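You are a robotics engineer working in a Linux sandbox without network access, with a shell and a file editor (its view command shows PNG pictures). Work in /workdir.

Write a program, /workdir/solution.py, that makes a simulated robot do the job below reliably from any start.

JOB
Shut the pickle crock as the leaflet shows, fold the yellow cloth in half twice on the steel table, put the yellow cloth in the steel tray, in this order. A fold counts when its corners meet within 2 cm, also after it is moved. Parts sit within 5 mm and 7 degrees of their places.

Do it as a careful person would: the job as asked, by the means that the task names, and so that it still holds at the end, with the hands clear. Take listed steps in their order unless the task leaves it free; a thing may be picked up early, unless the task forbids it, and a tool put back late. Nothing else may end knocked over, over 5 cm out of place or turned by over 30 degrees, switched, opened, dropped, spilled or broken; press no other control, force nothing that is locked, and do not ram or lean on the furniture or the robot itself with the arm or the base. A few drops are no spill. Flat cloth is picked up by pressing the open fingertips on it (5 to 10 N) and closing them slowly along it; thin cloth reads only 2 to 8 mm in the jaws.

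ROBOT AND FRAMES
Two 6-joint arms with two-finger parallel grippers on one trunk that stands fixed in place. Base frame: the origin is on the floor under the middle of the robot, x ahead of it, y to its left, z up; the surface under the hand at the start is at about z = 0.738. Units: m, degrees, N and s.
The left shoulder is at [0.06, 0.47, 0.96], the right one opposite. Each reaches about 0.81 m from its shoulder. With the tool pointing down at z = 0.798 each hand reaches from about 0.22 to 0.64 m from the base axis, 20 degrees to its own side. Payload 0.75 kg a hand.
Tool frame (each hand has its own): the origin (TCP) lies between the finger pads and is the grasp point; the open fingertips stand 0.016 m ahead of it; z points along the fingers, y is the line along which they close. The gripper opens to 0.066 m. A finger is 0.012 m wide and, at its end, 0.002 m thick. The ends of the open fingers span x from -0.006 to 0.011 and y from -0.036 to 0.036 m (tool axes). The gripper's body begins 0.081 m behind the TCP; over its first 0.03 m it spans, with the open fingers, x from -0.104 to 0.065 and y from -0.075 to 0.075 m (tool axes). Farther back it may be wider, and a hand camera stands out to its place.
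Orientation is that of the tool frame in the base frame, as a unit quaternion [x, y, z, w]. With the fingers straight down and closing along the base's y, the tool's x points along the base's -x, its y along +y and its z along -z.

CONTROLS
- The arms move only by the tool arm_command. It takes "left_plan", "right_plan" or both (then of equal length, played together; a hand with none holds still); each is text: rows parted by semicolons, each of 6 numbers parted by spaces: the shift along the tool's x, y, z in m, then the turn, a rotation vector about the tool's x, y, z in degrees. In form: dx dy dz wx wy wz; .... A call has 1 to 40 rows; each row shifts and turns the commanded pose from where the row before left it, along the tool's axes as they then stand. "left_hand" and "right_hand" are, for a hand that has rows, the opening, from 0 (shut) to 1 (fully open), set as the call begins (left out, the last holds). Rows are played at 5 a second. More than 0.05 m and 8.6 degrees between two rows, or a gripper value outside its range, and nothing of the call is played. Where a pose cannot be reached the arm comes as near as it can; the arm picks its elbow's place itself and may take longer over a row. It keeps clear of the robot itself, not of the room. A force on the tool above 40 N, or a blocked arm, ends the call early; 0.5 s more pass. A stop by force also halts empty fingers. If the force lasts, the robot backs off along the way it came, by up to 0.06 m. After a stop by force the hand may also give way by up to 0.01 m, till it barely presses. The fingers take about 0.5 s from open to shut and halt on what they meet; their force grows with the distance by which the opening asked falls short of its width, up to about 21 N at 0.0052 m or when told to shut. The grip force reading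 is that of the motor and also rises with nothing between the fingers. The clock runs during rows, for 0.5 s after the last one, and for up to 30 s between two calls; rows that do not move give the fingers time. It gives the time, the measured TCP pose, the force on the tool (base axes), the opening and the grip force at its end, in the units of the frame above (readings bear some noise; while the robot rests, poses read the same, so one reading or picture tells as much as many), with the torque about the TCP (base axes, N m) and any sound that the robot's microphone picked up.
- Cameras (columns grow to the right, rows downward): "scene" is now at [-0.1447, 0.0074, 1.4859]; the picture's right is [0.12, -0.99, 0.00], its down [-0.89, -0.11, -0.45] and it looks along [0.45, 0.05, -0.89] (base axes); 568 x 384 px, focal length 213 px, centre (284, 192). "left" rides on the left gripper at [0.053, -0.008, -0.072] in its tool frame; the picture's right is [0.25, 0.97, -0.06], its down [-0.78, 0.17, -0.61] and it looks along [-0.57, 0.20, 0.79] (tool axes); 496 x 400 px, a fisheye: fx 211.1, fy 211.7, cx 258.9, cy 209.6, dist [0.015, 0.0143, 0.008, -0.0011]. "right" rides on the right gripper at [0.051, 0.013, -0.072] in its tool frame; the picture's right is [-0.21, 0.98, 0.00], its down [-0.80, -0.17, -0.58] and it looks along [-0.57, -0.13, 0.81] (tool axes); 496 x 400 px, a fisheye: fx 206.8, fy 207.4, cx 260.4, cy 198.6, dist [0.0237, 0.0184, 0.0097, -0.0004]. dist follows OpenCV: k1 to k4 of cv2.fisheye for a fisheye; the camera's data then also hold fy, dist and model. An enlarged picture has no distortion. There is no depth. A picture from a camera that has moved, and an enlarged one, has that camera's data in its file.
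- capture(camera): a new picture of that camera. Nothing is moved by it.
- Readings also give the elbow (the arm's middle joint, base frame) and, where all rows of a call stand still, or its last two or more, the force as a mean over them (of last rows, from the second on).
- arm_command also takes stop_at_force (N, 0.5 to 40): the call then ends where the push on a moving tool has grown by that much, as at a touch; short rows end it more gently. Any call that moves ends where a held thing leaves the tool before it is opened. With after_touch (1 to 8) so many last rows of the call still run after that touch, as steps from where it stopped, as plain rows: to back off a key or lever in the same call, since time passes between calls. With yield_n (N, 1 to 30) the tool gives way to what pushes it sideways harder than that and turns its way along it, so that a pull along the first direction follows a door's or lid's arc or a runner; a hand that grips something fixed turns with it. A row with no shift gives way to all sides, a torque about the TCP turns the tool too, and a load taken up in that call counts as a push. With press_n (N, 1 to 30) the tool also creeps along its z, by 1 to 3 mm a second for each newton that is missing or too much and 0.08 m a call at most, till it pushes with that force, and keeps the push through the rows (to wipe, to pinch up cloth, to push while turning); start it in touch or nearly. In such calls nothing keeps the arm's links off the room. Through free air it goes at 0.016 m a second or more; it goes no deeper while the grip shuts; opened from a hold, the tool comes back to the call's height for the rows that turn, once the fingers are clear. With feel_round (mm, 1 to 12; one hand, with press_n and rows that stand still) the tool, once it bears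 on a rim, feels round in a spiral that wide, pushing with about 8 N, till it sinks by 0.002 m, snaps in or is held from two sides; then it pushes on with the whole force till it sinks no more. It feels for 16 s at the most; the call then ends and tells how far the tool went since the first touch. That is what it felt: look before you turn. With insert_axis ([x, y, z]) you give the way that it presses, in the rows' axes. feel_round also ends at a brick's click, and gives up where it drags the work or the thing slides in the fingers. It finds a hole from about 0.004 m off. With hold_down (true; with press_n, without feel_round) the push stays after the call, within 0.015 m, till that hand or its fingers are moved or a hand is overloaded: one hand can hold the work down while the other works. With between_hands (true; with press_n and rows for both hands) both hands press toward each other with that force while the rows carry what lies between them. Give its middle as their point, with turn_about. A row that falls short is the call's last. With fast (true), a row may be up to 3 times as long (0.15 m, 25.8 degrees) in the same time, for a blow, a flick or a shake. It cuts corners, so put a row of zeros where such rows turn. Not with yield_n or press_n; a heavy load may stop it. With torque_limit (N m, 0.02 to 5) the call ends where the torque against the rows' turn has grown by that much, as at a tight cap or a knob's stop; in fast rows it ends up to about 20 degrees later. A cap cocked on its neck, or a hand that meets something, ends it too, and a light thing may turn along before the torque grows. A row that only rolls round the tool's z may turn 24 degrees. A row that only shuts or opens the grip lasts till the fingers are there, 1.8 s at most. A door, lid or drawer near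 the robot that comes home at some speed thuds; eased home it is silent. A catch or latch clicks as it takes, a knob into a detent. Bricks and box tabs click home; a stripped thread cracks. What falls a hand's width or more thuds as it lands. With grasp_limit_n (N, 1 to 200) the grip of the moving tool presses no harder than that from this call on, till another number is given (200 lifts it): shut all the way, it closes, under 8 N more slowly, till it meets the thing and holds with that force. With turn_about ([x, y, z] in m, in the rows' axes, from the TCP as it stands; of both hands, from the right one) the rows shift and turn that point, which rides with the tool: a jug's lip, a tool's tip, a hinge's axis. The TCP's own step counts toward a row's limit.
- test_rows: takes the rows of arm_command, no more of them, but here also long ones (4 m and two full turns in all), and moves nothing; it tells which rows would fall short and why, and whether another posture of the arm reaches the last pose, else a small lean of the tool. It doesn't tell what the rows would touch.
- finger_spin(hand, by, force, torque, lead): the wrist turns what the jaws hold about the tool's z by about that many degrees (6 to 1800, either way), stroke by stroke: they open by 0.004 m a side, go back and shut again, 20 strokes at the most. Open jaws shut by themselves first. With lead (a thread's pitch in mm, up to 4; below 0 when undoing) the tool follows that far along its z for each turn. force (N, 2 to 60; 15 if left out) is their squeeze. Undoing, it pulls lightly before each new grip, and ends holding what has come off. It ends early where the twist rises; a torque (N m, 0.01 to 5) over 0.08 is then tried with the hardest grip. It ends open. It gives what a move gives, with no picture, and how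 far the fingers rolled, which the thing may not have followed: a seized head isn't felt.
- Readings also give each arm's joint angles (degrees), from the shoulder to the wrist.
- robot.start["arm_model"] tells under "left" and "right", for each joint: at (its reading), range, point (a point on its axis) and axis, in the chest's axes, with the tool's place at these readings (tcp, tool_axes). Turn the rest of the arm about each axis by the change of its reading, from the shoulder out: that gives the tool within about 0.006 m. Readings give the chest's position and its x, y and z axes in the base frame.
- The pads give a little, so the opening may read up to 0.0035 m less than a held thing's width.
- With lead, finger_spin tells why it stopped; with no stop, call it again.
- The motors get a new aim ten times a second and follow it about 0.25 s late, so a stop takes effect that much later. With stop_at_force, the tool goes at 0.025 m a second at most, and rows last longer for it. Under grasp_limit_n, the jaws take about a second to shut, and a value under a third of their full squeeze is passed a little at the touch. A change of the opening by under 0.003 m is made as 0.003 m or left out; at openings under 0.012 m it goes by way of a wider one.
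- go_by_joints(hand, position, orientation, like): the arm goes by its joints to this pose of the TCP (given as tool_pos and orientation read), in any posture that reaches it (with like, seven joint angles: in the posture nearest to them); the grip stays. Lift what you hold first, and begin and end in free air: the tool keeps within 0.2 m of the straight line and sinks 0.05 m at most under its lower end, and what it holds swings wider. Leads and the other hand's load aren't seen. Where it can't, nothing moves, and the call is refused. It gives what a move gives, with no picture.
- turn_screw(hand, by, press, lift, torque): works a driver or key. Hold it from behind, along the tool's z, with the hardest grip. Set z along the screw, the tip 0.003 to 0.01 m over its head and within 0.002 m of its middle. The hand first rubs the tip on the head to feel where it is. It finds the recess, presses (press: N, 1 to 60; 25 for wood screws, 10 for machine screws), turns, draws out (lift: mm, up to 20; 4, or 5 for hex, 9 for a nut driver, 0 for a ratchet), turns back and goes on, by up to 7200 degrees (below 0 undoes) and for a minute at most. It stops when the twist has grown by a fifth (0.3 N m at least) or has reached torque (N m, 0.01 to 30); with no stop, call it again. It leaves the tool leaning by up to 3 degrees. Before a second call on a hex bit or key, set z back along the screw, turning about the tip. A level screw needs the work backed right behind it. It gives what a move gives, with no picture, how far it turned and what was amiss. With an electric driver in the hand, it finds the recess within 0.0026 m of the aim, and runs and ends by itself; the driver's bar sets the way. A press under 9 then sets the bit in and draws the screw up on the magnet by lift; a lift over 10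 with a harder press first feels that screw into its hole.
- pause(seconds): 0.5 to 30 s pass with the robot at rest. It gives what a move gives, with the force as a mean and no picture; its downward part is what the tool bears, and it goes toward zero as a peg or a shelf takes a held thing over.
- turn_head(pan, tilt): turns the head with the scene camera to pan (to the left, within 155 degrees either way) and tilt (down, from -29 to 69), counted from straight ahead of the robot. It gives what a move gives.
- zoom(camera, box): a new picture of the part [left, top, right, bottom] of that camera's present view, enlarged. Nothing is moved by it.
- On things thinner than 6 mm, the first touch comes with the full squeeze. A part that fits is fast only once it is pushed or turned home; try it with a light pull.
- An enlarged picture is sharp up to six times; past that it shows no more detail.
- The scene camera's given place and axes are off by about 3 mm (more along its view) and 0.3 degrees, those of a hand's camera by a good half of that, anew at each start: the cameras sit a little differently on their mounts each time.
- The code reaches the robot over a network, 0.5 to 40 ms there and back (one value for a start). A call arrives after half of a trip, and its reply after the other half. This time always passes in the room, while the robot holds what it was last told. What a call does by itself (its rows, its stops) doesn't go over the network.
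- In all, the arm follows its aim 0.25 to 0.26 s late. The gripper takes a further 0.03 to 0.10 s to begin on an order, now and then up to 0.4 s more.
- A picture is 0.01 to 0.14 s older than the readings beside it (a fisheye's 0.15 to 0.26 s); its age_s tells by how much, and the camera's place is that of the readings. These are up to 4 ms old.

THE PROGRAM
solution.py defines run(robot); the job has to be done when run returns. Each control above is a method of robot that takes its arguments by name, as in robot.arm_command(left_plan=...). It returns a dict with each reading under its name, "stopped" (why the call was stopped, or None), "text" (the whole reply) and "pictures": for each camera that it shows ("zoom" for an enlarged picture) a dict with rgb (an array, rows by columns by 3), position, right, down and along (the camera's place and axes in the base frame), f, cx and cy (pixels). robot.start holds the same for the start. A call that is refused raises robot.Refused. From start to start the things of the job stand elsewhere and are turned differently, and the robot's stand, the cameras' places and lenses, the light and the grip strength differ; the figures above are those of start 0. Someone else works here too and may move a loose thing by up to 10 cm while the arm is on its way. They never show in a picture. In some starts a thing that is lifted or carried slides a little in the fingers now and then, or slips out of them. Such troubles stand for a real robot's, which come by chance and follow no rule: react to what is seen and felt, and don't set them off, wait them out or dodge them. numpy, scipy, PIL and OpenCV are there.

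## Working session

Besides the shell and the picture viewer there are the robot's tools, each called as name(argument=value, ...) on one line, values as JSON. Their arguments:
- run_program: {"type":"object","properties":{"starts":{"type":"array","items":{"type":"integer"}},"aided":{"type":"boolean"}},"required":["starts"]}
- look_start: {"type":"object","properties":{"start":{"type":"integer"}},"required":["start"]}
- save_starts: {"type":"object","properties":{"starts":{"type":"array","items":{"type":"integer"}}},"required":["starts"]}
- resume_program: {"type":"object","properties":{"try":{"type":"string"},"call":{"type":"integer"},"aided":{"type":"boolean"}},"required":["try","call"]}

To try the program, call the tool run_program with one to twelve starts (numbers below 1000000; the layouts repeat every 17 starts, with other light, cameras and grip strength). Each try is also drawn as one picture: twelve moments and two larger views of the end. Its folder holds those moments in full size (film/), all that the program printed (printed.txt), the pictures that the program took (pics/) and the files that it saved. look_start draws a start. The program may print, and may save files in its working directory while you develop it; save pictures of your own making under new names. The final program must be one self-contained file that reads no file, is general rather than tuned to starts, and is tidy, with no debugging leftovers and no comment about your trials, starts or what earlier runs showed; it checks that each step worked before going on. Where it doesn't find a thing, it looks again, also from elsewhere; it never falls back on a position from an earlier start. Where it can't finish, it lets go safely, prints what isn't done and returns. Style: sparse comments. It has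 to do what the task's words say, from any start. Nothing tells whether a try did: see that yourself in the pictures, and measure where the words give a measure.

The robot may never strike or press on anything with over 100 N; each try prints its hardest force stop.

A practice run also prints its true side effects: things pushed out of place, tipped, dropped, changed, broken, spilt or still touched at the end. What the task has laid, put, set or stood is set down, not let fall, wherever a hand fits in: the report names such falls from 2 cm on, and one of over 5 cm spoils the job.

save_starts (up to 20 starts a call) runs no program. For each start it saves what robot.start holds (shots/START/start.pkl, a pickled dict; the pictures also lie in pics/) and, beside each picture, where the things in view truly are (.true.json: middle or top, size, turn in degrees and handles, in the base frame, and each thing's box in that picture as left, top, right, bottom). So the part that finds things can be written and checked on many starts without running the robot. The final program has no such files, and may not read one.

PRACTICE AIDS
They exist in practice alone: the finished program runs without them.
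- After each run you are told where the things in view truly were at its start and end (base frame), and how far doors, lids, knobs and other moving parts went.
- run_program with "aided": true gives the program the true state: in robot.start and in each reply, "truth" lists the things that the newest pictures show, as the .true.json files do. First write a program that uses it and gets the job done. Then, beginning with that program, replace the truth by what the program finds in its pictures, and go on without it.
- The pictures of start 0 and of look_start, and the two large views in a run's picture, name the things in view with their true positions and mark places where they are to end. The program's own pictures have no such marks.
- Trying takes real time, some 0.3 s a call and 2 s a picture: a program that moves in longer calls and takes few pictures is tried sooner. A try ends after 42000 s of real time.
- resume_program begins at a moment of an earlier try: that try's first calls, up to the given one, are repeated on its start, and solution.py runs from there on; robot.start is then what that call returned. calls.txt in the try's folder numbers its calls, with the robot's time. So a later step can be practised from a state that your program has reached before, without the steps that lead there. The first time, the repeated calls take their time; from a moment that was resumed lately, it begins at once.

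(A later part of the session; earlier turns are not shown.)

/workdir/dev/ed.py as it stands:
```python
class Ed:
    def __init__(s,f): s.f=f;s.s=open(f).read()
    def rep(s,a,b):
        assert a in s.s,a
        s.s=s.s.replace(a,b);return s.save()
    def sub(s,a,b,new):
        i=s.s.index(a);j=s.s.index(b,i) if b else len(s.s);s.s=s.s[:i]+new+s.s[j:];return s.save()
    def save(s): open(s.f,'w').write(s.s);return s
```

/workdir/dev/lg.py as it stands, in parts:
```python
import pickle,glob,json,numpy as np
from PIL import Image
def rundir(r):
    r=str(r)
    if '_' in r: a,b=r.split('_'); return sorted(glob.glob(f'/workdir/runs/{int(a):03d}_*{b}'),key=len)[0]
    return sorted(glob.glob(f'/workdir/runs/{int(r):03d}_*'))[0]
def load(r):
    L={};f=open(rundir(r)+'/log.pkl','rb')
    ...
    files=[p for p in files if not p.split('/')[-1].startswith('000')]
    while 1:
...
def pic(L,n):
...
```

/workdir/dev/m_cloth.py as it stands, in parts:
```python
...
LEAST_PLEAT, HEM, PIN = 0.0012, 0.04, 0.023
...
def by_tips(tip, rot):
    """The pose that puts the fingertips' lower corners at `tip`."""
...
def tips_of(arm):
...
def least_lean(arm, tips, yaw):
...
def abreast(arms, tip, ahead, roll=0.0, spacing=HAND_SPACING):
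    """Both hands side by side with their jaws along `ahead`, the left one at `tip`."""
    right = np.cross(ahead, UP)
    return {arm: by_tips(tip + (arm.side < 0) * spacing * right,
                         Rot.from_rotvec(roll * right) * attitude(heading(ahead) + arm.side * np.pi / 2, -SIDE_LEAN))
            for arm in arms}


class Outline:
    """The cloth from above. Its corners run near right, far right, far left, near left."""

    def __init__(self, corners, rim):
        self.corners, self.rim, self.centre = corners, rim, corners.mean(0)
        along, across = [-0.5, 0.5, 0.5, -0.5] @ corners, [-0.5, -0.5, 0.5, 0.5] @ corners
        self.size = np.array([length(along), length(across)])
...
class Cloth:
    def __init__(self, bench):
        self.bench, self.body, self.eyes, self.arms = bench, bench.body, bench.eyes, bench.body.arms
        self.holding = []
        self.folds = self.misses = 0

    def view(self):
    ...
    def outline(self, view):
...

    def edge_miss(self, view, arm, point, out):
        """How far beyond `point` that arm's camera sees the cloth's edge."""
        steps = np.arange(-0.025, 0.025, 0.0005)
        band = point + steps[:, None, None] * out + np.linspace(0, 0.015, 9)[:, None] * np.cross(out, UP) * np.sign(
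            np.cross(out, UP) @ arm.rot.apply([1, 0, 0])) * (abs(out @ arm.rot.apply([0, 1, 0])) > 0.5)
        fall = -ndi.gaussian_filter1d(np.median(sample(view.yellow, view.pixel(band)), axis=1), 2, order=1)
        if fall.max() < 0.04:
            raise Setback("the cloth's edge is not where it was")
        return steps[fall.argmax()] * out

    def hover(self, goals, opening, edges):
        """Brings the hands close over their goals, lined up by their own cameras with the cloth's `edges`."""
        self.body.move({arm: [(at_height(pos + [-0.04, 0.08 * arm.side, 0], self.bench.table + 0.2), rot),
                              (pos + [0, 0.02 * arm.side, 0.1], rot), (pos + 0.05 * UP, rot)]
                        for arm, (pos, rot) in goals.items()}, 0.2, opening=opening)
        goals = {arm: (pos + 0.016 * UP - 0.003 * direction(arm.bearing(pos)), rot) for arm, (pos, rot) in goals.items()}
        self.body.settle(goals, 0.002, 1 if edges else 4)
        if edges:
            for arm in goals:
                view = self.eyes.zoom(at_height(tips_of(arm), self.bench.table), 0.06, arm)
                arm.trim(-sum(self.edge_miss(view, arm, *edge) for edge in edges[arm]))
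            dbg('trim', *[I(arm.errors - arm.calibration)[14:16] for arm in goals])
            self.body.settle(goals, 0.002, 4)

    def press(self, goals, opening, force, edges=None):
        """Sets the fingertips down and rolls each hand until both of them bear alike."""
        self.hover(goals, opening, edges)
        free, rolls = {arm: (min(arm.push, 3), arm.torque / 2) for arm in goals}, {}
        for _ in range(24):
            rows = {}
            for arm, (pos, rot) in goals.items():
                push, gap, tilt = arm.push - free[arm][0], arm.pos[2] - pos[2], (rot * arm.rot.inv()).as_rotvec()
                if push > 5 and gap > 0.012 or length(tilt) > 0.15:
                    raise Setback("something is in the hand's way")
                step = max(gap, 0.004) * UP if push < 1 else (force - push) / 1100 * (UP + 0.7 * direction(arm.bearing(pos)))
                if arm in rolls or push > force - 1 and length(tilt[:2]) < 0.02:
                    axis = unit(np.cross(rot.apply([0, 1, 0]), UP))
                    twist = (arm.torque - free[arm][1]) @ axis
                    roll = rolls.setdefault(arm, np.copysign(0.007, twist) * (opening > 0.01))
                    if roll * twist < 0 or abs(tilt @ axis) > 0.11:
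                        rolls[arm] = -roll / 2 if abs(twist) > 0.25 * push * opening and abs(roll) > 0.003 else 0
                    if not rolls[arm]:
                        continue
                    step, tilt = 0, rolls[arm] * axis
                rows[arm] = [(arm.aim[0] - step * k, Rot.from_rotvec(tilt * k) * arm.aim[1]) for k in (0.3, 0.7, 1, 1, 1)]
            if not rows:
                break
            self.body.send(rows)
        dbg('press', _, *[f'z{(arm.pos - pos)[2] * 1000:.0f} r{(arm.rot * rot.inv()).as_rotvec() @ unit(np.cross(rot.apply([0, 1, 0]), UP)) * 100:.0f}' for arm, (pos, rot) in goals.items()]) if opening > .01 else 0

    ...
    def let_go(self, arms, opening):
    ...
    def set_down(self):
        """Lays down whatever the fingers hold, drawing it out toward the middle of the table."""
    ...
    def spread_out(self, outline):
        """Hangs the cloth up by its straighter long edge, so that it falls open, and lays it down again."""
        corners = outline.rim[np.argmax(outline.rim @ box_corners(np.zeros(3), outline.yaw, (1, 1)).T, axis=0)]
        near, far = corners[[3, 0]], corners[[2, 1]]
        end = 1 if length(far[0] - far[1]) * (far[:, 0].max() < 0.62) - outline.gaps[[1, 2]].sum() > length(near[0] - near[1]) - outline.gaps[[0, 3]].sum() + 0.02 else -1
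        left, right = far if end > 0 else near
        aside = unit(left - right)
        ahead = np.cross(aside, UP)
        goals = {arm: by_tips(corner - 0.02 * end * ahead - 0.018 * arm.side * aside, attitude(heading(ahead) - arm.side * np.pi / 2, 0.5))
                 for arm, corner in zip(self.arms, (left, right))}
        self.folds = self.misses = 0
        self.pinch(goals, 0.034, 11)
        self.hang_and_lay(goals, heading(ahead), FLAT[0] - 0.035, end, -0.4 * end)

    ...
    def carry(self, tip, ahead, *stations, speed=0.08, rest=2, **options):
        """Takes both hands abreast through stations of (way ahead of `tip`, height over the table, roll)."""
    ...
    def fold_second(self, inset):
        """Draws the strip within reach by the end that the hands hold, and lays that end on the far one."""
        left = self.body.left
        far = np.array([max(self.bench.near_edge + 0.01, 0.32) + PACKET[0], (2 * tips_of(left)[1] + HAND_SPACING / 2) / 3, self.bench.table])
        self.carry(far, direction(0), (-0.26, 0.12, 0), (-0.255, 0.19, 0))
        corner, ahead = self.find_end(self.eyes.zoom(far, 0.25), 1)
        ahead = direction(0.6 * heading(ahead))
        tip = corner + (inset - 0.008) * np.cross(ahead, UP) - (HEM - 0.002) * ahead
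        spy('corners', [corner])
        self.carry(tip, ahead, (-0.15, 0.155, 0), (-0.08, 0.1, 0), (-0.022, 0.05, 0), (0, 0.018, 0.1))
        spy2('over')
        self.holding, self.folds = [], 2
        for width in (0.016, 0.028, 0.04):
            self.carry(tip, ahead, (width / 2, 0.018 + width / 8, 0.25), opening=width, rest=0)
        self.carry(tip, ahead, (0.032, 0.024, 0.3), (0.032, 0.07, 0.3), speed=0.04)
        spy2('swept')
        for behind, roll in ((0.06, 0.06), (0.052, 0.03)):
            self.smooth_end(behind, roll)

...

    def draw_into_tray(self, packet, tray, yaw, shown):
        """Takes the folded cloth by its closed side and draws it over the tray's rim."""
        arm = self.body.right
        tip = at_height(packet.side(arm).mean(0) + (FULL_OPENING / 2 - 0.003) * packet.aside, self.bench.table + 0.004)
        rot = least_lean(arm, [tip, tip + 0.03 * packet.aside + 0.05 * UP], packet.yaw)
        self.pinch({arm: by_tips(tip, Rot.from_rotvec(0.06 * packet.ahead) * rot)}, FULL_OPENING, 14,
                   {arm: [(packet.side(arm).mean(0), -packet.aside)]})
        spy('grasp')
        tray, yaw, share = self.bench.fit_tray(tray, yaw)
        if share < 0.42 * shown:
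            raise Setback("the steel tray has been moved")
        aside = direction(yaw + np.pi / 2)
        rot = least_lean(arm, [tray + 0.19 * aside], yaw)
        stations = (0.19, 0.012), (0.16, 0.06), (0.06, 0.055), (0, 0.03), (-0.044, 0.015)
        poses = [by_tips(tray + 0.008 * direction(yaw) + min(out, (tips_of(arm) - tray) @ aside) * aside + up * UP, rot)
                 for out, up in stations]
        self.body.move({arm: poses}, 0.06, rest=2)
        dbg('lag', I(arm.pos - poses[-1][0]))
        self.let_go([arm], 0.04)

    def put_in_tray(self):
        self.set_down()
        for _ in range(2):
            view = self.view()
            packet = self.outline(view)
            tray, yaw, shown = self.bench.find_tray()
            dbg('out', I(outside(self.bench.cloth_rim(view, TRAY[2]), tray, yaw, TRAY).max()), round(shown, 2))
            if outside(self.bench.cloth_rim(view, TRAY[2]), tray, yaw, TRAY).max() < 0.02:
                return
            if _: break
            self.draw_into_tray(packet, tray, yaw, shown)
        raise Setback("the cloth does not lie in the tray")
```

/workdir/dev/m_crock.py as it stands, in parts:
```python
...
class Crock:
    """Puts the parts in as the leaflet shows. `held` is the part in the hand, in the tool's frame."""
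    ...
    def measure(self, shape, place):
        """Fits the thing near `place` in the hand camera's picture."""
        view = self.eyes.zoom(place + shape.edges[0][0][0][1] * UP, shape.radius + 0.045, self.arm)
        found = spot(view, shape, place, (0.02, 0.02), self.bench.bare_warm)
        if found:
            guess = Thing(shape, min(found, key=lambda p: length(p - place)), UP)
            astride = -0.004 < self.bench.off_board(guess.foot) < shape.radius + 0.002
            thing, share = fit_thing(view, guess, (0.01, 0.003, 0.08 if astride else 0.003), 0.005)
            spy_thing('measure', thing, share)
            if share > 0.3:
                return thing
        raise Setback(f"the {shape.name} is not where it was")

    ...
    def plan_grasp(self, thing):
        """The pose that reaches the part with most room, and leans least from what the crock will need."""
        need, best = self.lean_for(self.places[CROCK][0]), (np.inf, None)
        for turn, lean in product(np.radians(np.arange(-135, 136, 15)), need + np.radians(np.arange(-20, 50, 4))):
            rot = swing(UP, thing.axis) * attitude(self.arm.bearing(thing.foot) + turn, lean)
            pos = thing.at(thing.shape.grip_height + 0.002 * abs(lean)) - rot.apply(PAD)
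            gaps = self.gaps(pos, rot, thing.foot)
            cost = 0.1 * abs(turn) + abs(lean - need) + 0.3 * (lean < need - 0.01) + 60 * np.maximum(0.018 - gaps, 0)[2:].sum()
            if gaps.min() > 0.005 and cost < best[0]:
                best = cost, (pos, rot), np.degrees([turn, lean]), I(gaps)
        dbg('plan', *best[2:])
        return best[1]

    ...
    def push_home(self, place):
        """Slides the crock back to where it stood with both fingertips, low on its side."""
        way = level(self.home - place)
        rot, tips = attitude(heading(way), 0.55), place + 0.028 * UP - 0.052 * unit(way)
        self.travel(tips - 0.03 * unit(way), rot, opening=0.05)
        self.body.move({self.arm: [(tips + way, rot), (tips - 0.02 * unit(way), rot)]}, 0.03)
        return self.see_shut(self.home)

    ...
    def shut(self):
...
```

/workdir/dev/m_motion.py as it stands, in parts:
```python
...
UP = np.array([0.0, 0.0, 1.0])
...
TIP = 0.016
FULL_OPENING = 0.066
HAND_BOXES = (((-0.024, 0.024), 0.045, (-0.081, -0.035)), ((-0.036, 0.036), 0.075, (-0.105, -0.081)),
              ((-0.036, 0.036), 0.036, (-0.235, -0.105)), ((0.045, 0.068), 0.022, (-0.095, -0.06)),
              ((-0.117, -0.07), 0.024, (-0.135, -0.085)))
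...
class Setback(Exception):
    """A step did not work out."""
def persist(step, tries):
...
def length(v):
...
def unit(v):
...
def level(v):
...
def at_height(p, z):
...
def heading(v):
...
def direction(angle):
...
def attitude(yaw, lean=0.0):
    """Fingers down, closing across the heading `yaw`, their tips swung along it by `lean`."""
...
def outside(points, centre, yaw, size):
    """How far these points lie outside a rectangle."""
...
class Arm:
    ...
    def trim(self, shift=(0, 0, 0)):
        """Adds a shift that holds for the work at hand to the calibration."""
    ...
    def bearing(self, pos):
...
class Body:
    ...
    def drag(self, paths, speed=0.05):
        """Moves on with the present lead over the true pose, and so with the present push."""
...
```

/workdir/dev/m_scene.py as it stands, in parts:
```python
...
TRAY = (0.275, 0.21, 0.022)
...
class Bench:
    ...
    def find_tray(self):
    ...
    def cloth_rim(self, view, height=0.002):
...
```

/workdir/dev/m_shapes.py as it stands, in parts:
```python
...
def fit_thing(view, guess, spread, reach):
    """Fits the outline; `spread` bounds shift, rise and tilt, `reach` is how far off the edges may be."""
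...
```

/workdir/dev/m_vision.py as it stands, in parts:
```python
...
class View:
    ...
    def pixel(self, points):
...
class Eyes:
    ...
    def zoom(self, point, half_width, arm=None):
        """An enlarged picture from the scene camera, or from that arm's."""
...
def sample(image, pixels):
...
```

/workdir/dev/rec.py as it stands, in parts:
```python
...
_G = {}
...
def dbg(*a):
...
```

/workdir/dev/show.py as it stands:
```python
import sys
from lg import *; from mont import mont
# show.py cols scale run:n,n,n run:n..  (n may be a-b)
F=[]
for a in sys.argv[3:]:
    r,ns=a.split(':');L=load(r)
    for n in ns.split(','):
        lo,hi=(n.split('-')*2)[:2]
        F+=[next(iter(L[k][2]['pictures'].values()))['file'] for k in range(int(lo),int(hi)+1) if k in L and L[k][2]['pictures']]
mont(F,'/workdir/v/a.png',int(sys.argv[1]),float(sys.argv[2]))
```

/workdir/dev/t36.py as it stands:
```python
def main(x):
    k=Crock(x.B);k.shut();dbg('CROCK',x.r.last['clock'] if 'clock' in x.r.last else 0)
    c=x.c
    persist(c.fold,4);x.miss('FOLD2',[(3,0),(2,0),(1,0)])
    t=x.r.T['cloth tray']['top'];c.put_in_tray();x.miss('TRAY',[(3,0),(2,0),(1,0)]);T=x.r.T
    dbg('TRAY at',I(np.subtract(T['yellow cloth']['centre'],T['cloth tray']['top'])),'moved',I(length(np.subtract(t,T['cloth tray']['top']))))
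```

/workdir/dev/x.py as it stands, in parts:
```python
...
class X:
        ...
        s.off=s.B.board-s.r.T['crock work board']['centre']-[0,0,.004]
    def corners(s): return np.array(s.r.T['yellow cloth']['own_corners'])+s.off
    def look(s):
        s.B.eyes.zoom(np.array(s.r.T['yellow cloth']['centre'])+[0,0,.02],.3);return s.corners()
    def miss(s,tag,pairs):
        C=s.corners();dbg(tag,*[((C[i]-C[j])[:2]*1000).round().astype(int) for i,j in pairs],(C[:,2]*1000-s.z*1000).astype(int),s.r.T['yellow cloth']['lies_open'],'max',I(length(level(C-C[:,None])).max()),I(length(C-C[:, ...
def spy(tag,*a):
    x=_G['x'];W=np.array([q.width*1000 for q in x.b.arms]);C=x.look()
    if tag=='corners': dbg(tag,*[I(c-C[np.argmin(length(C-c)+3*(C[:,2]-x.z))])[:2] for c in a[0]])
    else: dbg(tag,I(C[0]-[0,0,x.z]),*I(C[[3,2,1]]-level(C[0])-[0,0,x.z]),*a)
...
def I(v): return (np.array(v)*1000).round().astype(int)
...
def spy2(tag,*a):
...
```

View /workdir/v/a.png

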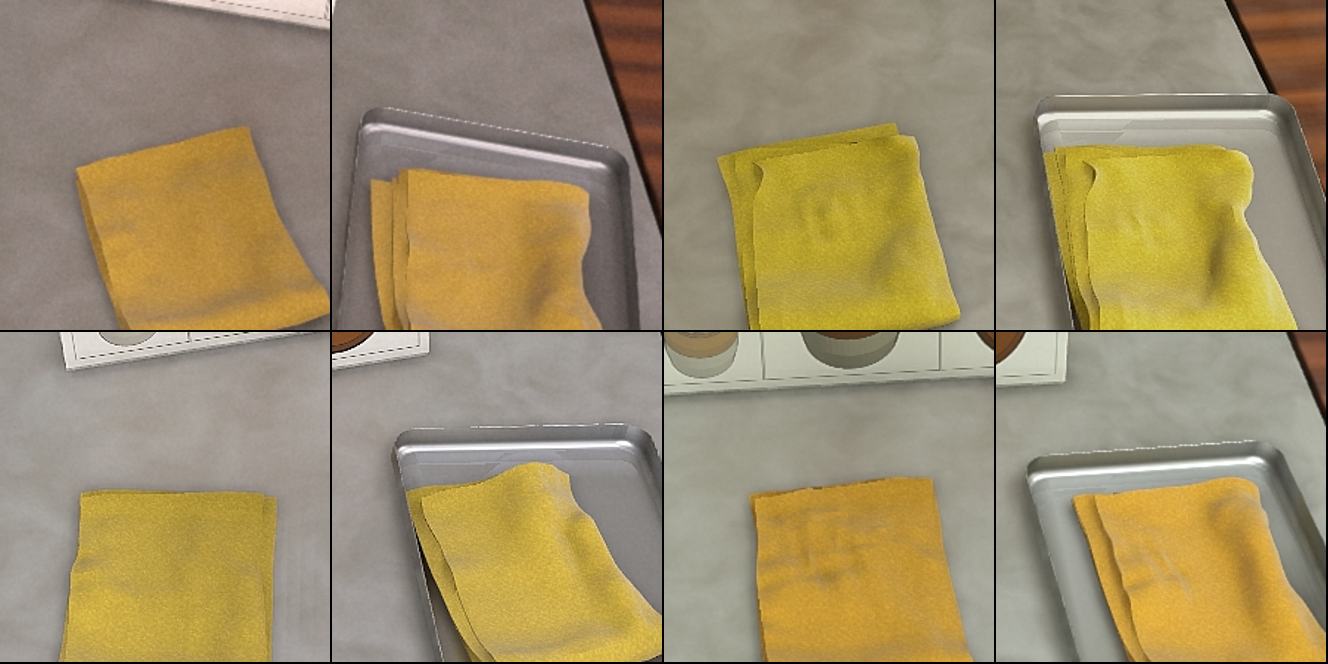

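```bash
cd /workdir/dev; cat > tr.py <<'EOF'
# tr.py RUN_startS hand a b : pose/force trace
import sys
from lg import *
from scipy.spatial.transform import Rotation as Rot
L=load(sys.argv[1]);h=sys.argv[2]
for n in range(int(sys.argv[3]),int(sys.argv[4])+1):
    name,kw,q=L[n]
    if name=='arm_command': print(n,len(kw.get(h+'_plan','').split(';'))*(h+'_plan' in kw),(np.array(q[h+'_tool_pos'])*1000).round().astype(int),np.round(q[h+'_wrist_force']).astype(int),q[h+'_ft_torque'],np.round(q[h+'_joint angles']).astype(int)[[0,1,3,4,5,6]],round(q[h+'_gripper_width']*1000,1))
EOF
python tr.py 060_start2 right 160 168; python tr.py 060_start2 right 172 186; python tr.py 060_start2 right 213 218; ls ../runs/060_start2/film
```

```text
161 17 [ 285 -264  804] [-3 -2  1] [-0.01, 0.0, -0.01] [  30    8  143   59   23 -110] 34.0
162 9 [ 283 -265  771] [0 0 2] [-0.01, -0.03, 0.0] [  30   16  143   74   20 -128] 34.0
163 10 [ 283 -270  768] [-1  0  2] [0.0, 0.06, 0.05] [  29   16  144   78   20 -132] 34.0
164 10 [ 279 -270  768] [-1  0  3] [-0.02, 0.02, 0.04] [  29   16  145   78   20 -132] 34.0
165 10 [ 281 -273  767] [-2 -1  2] [-0.02, 0.02, -0.01] [  29   16  144   77   20 -132] 34.0
166 5 [ 279 -275  750] [-3 -2  4] [0.04, 0.02, 0.0] [  29   20  144   84   19 -139] 34.0
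167 5 [ 278 -275  750] [-2 -5  6] [-0.11, 0.25, 0.07] [  28   20  145   89   20 -146] 34.4
168 17 [ 315 -570 1018] [-4  1 -1] [-0.02, -0.07, 0.03] [-20 -17 116  -2  79 -19] 34.0
172 17 [ 287 -270  800] [-3 -2  3] [0.02, 0.08, 0.06] [  29    9  143   59   23 -111] 34.0
173 9 [ 285 -269  770] [1 0 2] [0.02, 0.0, -0.01] [  30   16  143   74   20 -128] 34.0
174 0 [ 285 -269  770] [0 1 2] [0.02, 0.04, 0.06] [  30   16  143   74   20 -128] 34.0
175 5 [ 283 -270  751] [-2 -2  6] [0.01, -0.09, -0.01] [  30   20  143   82   19 -137] 34.0
176 5 [ 285 -267  751] [-3 -3 18] [-0.05, 0.07, -0.05] [  29   21  143   86   19 -140] 34.0
177 5 [ 287 -268  751] [ 0 -1  9] [0.03, -0.16, 0.02] [  30   20  141   73   19 -128] 34.0
178 5 [ 288 -265  750] [ 0 -1 14] [-0.01, 0.28, 0.04] [  30   21  142   86   19 -140] 34.0
179 5 [ 286 -267  751] [-2  0 10] [0.03, 0.11, -0.07] [  30   20  142   76   19 -130] 34.0
180 5 [ 286 -266  751] [ 0 -1 13] [0.06, 0.32, 0.04] [  30   20  142   83   19 -138] 34.0
181 5 [ 286 -266  751] [-1 -1 15] [0.0, 0.28, -0.01] [  30   21  142   83   19 -138] 34.0
182 5 [ 285 -267  750] [-1 -1 12] [-0.01, 0.2, -0.05] [  29   21  142   81   20 -135] 34.0
183 5 [ 285 -267  750] [-2  0 12] [0.02, 0.17, 0.01] [  29   21  142   80   20 -135] 33.7
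184 5 [ 285 -267  750] [ 1  0 11] [0.0, 0.14, -0.02] [  29   21  142   80   20 -135] 33.7
185 5 [ 285 -267  750] [-1  0 12] [-0.01, 0.01, -0.05] [  29   21  142   78   20 -133] 34.0
186 1 [ 284 -266  750] [-2 -2 15] [-0.02, 0.22, 0.0] [  29   21  142   78   21 -133] 27.0
213 17 [ 290 -264  800] [-3 -2  2] [-0.03, 0.08, -0.01] [  30   10  142   57   23 -110] 33.7
214 9 [ 287 -264  770] [-1  0  2] [0.01, 0.06, 0.01] [  30   16  142   72   20 -126] 33.7
215 9 [ 285 -266  767] [-1 -1  1] [-0.01, -0.07, -0.01] [  30   17  143   74   20 -129] 33.7
216 5 [ 282 -268  751] [-3 -2  2] [-0.07, -0.04, -0.01] [  30   20  143   80   19 -136] 33.7
217 5 [ 284 -266  749] [-6 -7 28] [-0.13, 0.68, 0.12] [  29   21  143   88   20 -143] 34.4
218 5 [ 285 -267  751] [1 2 1] [0.04, -0.12, 0.07] [  30   20  141   69   19 -123] 33.7
00_0s.png
01_11s.png
02_36s.png
03_53s.png
04_78s.png
05_96s.png
06_121s.png
07_149s.png
08_188s.png
09_222s.png
10_284s.png
11_334s.png
```

```bash
cd /workdir/dev; cat > a33.py <<'EOF'
from lg import *
from scipy.spatial.transform import Rotation as Rot
import glob
D=[]
for d in glob.glob('/workdir/runs/059_*')+glob.glob('/workdir/runs/060_*'):
    L=load(d.split('/')[-1])
    for n in L:
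        name,kw,q=L[n]
        if name!='arm_command' or L[n-1][0]!='arm_command': continue
        p=L[n-1][2]
        for h,s in(('left',1),('right',-1)):
            if h+'_plan' not in kw or h+'_hand' in kw: continue
            v=np.array([r.split() for r in kw[h+'_plan'].split(';')],float)
            if len(v)!=5 or abs(v[3:]).max()>1e-5: continue
            dz=Rot.from_quat(p[h+'_orientation']).apply(v[:,:3].sum(0))[2]
            f0,f1=[x.get(h+'_mean force',x[h+'_wrist_force'])[2] for x in(p,q)]
            P=np.array(q[h+'_tool_pos']);o=(P-[.06,.47*s,0])[:2];r=np.hypot(*o)
            if f0>4 and dz<-.0015 and P[2]<.78: D.append((r,(f1-f0)/-dz,(P-p[h+'_tool_pos'])[:2]@o/r/-dz))
D=np.array(D)
for a in np.arange(.25,.7,.05):
    m=(D[:,0]>a)&(D[:,0]<=a+.05)
    if m.any(): print(round(a+.025,3),m.sum(),np.percentile(D[m,1],[10,50,90]).round(),np.percentile(D[m,2],[10,50,90]).round(2))
EOF
python a33.py
```

```text
0.275 1 [6637. 6637. 6637.] [0.14 0.14 0.14]
0.325 3 [1228. 1523. 1917.] [0.46 0.57 0.66]
0.425 21 [ 332. 1182. 1726.] [-0.03  0.19  0.48]
0.475 51 [ 504. 1172. 1736.] [-0.01  0.14  0.4 ]
0.525 75 [  24.  806. 1277.] [-0.26  0.08  0.56]
0.575 130 [-394.  623. 1161.] [-0.39  0.    0.32]
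0.625 51 [-35. 419. 976.] [-0.33  0.    0.54]
```

```bash
cd /workdir/dev; python show.py 2 0.8 060_start7:89,101; sed -n '120,200p' m_vision.py | head -50; sed -n '/^def fit_thing/,$p' m_shapes.py; grep -n "^RING" -A3 m_shapes.py
```

```text
def edge_normals(view, points, tangents):
    at = view.pixel(points)
    along = unit(view.pixel(points + 1e-4 * tangents) - at)
    return at, along[..., ::-1] * [-1, 1]


def find_edges(view, points, tangents, kind, reach):
    """For each model point the strongest fall of a map across the edge: pixels, normals, validity."""
    at, normal = edge_normals(view, points, tangents)
    steps = np.arange(-reach - 1, reach + 2.0)
    line = at[:, None] + steps[None, :, None] * normal[:, None]
    profile = sample(getattr(view, "light" if kind == "line" else kind), line)
    fall = profile[:, :-2] - profile[:, 2:]
    fall = abs(fall) if kind == "line" else fall
    best = fall.argmax(1)
    good = (best > 0) & (best < 2 * reach)
    best = np.clip(best, 1, 2 * reach - 1)
    a, b, c = (fall[np.arange(len(best)), best + k] for k in (-1, 0, 1))
    hit = at + (best - reach + np.clip(0.5 * (a - c) / (a - 2 * b + c - 1e-9), -1, 1))[:, None] * normal
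    good &= (b > LEAST_STEP[kind]) & view.shows(hit) & (sample(view.dark, hit + 4 * normal) < 0.5)
    return hit, normal, good


def edge_misses(view, points, found):
    hit, normal, good = found
    return ((view.pixel(points) - hit) * normal).sum(1)[good]


def robust(miss, scale):
    return np.sign(miss) * np.sqrt(np.log1p((miss / scale) ** 2))


def fit_edges(views, model, guess, spread, reaches=(10, 6, 3, 3), start=None):
    """Fits model(x, view) -> [(points, tangents, map)]; returns x and the share of points that agree."""
    guess, spread = np.array(guess, float), np.array(spread, float)
    x = guess if start is None else start
    for reach in reaches:
        found = [[find_edges(v, *edge, reach) for edge in model(x, v)] for v in views]

        def misses(x):
            return np.concatenate([edge_misses(v, edge[0], f) for v, fs in zip(views, found)
                                   for edge, f in zip(model(x, v), fs)])

        scaled = least_squares(lambda s: np.r_[robust(misses(guess + s * spread), reach / 4), s],
                               (x - guess) / spread, max_nfev=10).x
        x = guess + scaled * spread
    return x, np.sum(abs(misses(x)) < reach / 2) / sum(len(f[2]) for fs in found for f in fs)


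def find_rectangle(view, centre, span, size, signed, avoid):
def fit_thing(view, guess, spread, reach):
    """Fits the outline; `spread` bounds shift, rise and tilt, `reach` is how far off the edges may be."""
    def placed(x):
        return Thing(guess.shape, x[:3], Rot.from_rotvec([*x[3:], 0]).apply(guess.axis))

    def model(x, _):
        thing = placed(x)
        return [(*round_edge(view, thing.foot, thing.axis, profile, bore), kind) for profile, kind, bore in guess.shape.edges]

    reaches = [max(round(share * reach * view.scale), 4) for share in (1, 0.5, 0.25, 0.15)]
    x, share = fit_edges([view], model, [*guess.foot, 0, 0], np.repeat(spread, [2, 1, 2]), reaches)
    return placed(x), share
18:RING = Shape("stone ring", 0.024, 0.017, 0.3,
19-             ((((0.024, 0.0085), (0.024, 0.0155), (0.024, 0.0015), (0.0225, 0.017)), "stone", False),), 0.0464, 0.0145)
20-LID = Shape("crock lid", 0.048, 0.041, 0.72, ((((0.048, 0.011), (0.048, 0.0065)), "warm", False),), 0.0246, 0.034)
21-CROCK = Shape("pickle crock", 0.055, 0.099, 0.35, ((((0.047, 0.097), (0.0516, 0.072), (0.054, 0.058)), "warm", False),
```

View /workdir/v/a.png

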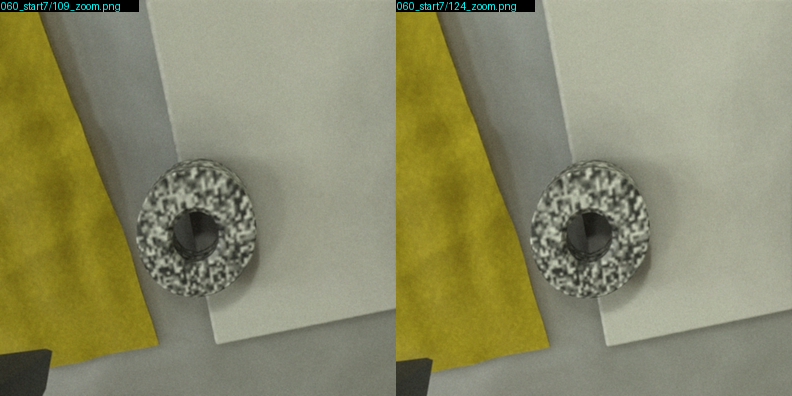

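```bash
cd /workdir/dev; cp m_cloth.py old/m_cloth_060.py; python - <<'EOF'
from ed import Ed
e=Ed('m_crock.py')
e.rep("""            thing, share = fit_thing(view, guess, (0.01, 0.003, 0.08 if astride else 0.003), 0.005)
""","""            thing, share = max((fit_thing(view, guess, (0.01, 0.003, 0.08 if astride else 0.003), reach)
                                for reach in (0.005, 0.01)), key=lambda fit: fit[1])
""")
e.rep("""        rot, tips = attitude(heading(way), 0.55), place + 0.028 * UP - 0.052 * unit(way)
""","""        roll = np.copysign(0.25, heading(way) - self.arm.bearing(place))
        rot = Rot.from_rotvec(roll * unit(way)) * attitude(heading(way), 0.55)
        tips = place + 0.031 * UP - 0.052 * unit(way)
""")
e.rep("best = cost, (pos, rot), np.degrees([turn, lean]), I(gaps)","best = cost, (pos, rot)").rep("        dbg('plan', *best[2:])\n","")
e=Ed('m_cloth.py')
e.sub("    def edge_miss","    def hover",'''    def edge_miss(self, view, arm, point, out):
        """How far beyond `point` that arm's camera sees the cloth's edge."""
        steps, along = np.arange(-0.025, 0.025, 0.0005), np.cross(out, UP)
        beside_fingers = np.outer(np.linspace(0, 0.015, 9), along) * (along @ arm.rot.apply([1, 0, 0]))
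        profile = np.median(sample(view.yellow, view.pixel(point + steps[:, None, None] * out + beside_fingers)), axis=1)
        fall = -ndi.gaussian_filter1d(profile, 2, order=1)
        if fall.max() < 0.04:
            raise Setback("the cloth's edge is not where it was")
        return steps[fall.argmax()] * out

    def sight(self, arm, edges):
        """The shift between these edges, each a point and the way out, and where that arm's camera sees them."""
        view = self.eyes.zoom(np.mean([point for point, _ in edges], 0), 0.06, arm)
        return sum(self.edge_miss(view, arm, *edge) for edge in edges)

''')
e.sub("                view = self.eyes.zoom(at_height(tips_of(arm), self.bench.table), 0.06, arm)","            dbg('trim'","                arm.trim(-self.sight(arm, edges[arm]))\n")
e.rep("""                step = max(gap, 0.004) * UP if push < 1 else (force - push) / 1100 * (UP + 0.7 * direction(arm.bearing(pos)))
""","""                give = length(level(pos - arm.shoulder)) ** 2 / JOINT_STIFFNESS * (UP + 0.7 * direction(arm.bearing(pos)))
                step = max(gap, 0.004) * UP if push < 1 else (force - push) * give
""")
e.sub("        ahead = direction(0.6 * heading(ahead))","        spy2('over')","""        right = np.cross(ahead, UP)
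        edges = [(corner + 0.025 * right, ahead), (corner - 0.02 * ahead, -right)]
        ahead = direction(0.6 * heading(ahead))
        tip = corner + (inset - 0.008) * right - (HEM - 0.002) * ahead
        spy('corners', [corner])
        self.carry(tip, ahead, (-0.15, 0.155, 0), (-0.11, 0.123, 0))
        seen = self.sight(left, edges)
        dbg('seen', I(seen)[:2], I(tips_of(left) - tip + 0.11 * ahead)[:2])
        tip = tip + seen @ right * right
        self.carry(tip, ahead, (-0.08, 0.1, 0), (-0.022, 0.05, 0), (0, 0.018, 0.1))
        self.eyes.zoom(corner, 0.06, left) #D
""")
e.sub("    def draw_into_tray","    def draw_into_tray",'''    def slide_packet(self, packet, place, yaw):
        """Slides the folded cloth under the right hand's fingertips."""
        arm, start = self.body.right, at_height(packet.centre - 0.03 * packet.aside, self.bench.table + 0.004)
        end = at_height(place - 0.03 * direction(yaw + np.pi / 2), start[2])
        rot = least_lean(arm, [start + 0.05 * UP, end], packet.yaw)
        self.press({arm: by_tips(start, rot)}, FULL_OPENING, 7)
        self.body.drag({arm: [by_tips(end, Rot.from_euler("z", yaw - packet.yaw) * rot)]})
        self.let_go([arm], FULL_OPENING)

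''')
e.sub("    def put_in_tray",None,'''    def put_in_tray(self):
        self.set_down()
        for _ in range(3):
            packet = self.outline(self.view())
            tray, yaw, shown = self.bench.find_tray()
            beside = tray + 0.215 * direction(yaw + np.pi / 2)
            spy_miss('slid', I(packet.centre - beside)[:2], round(np.degrees(packet.yaw - yaw)))
            if abs((packet.centre - beside) @ direction(yaw)) < 0.02 and abs(packet.yaw - yaw) < 0.08:
                break
            self.slide_packet(packet, beside, yaw)
        self.draw_into_tray(self.outline(self.view()), tray, yaw, shown)
        view = self.view()
        tray, yaw, shown = self.bench.find_tray()
        dbg('out', I(outside(self.bench.cloth_rim(view, TRAY[2]), tray, yaw, TRAY).max()), round(shown, 2))
        if outside(self.bench.cloth_rim(view, TRAY[2]), tray, yaw, TRAY).max() > 0.02:
            raise Setback("the cloth does not lie in the tray")
''')
e.sub("        goals = {arm: by_tips(corner - 0.02 * end","        self.folds = self.misses = 0\n        self.pinch","""        goals = {arm: by_tips(corner - 0.02 * end * ahead - 0.018 * arm.side * aside,
                              attitude(heading(ahead) - arm.side * np.pi / 2, 0.5 * (end > 0)))
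                 for arm, corner in zip(self.arms, (left, right))}
""")
Ed('m_motion.py').rep("FULL_OPENING = 0.066\n","FULL_OPENING = 0.066\nJOINT_STIFFNESS = 320\n")
e=Ed('x.py')
e.rep("def miss(s,tag,pairs):","def miss(s,tag,pairs,*a):").rep("I(length(C-C[:,None]).max()))","I(length(C-C[:,None]).max()),*a)")
e.rep("def spy(tag","def spy_miss(tag,*a): _G['x'].miss(tag,[(3,0),(2,0),(1,0)],*a)\ndef spy(tag")
Ed('d3').rep("('over','FOLD2',","('over','FOLD2','TRAY',")
EOF
cat > t35.py <<'EOF'
def main(x):
    c=x.c
    if x.sid%17==16: Crock(x.B).shut();dbg('CROCK')
    persist(c.fold,4);spy_miss('FOLD2')
    t=x.r.T['cloth tray']['top'];c.put_in_tray();T=x.r.T
    spy_miss('TRAY',I(np.subtract(T['yellow cloth']['centre'],T['cloth tray']['top']))[:2],I(length(np.subtract(t,T['cloth tray']['top']))))
EOF
echo > states.py; ./mk t35.py
```

```text
NAME __init__ _STATES 1355
```

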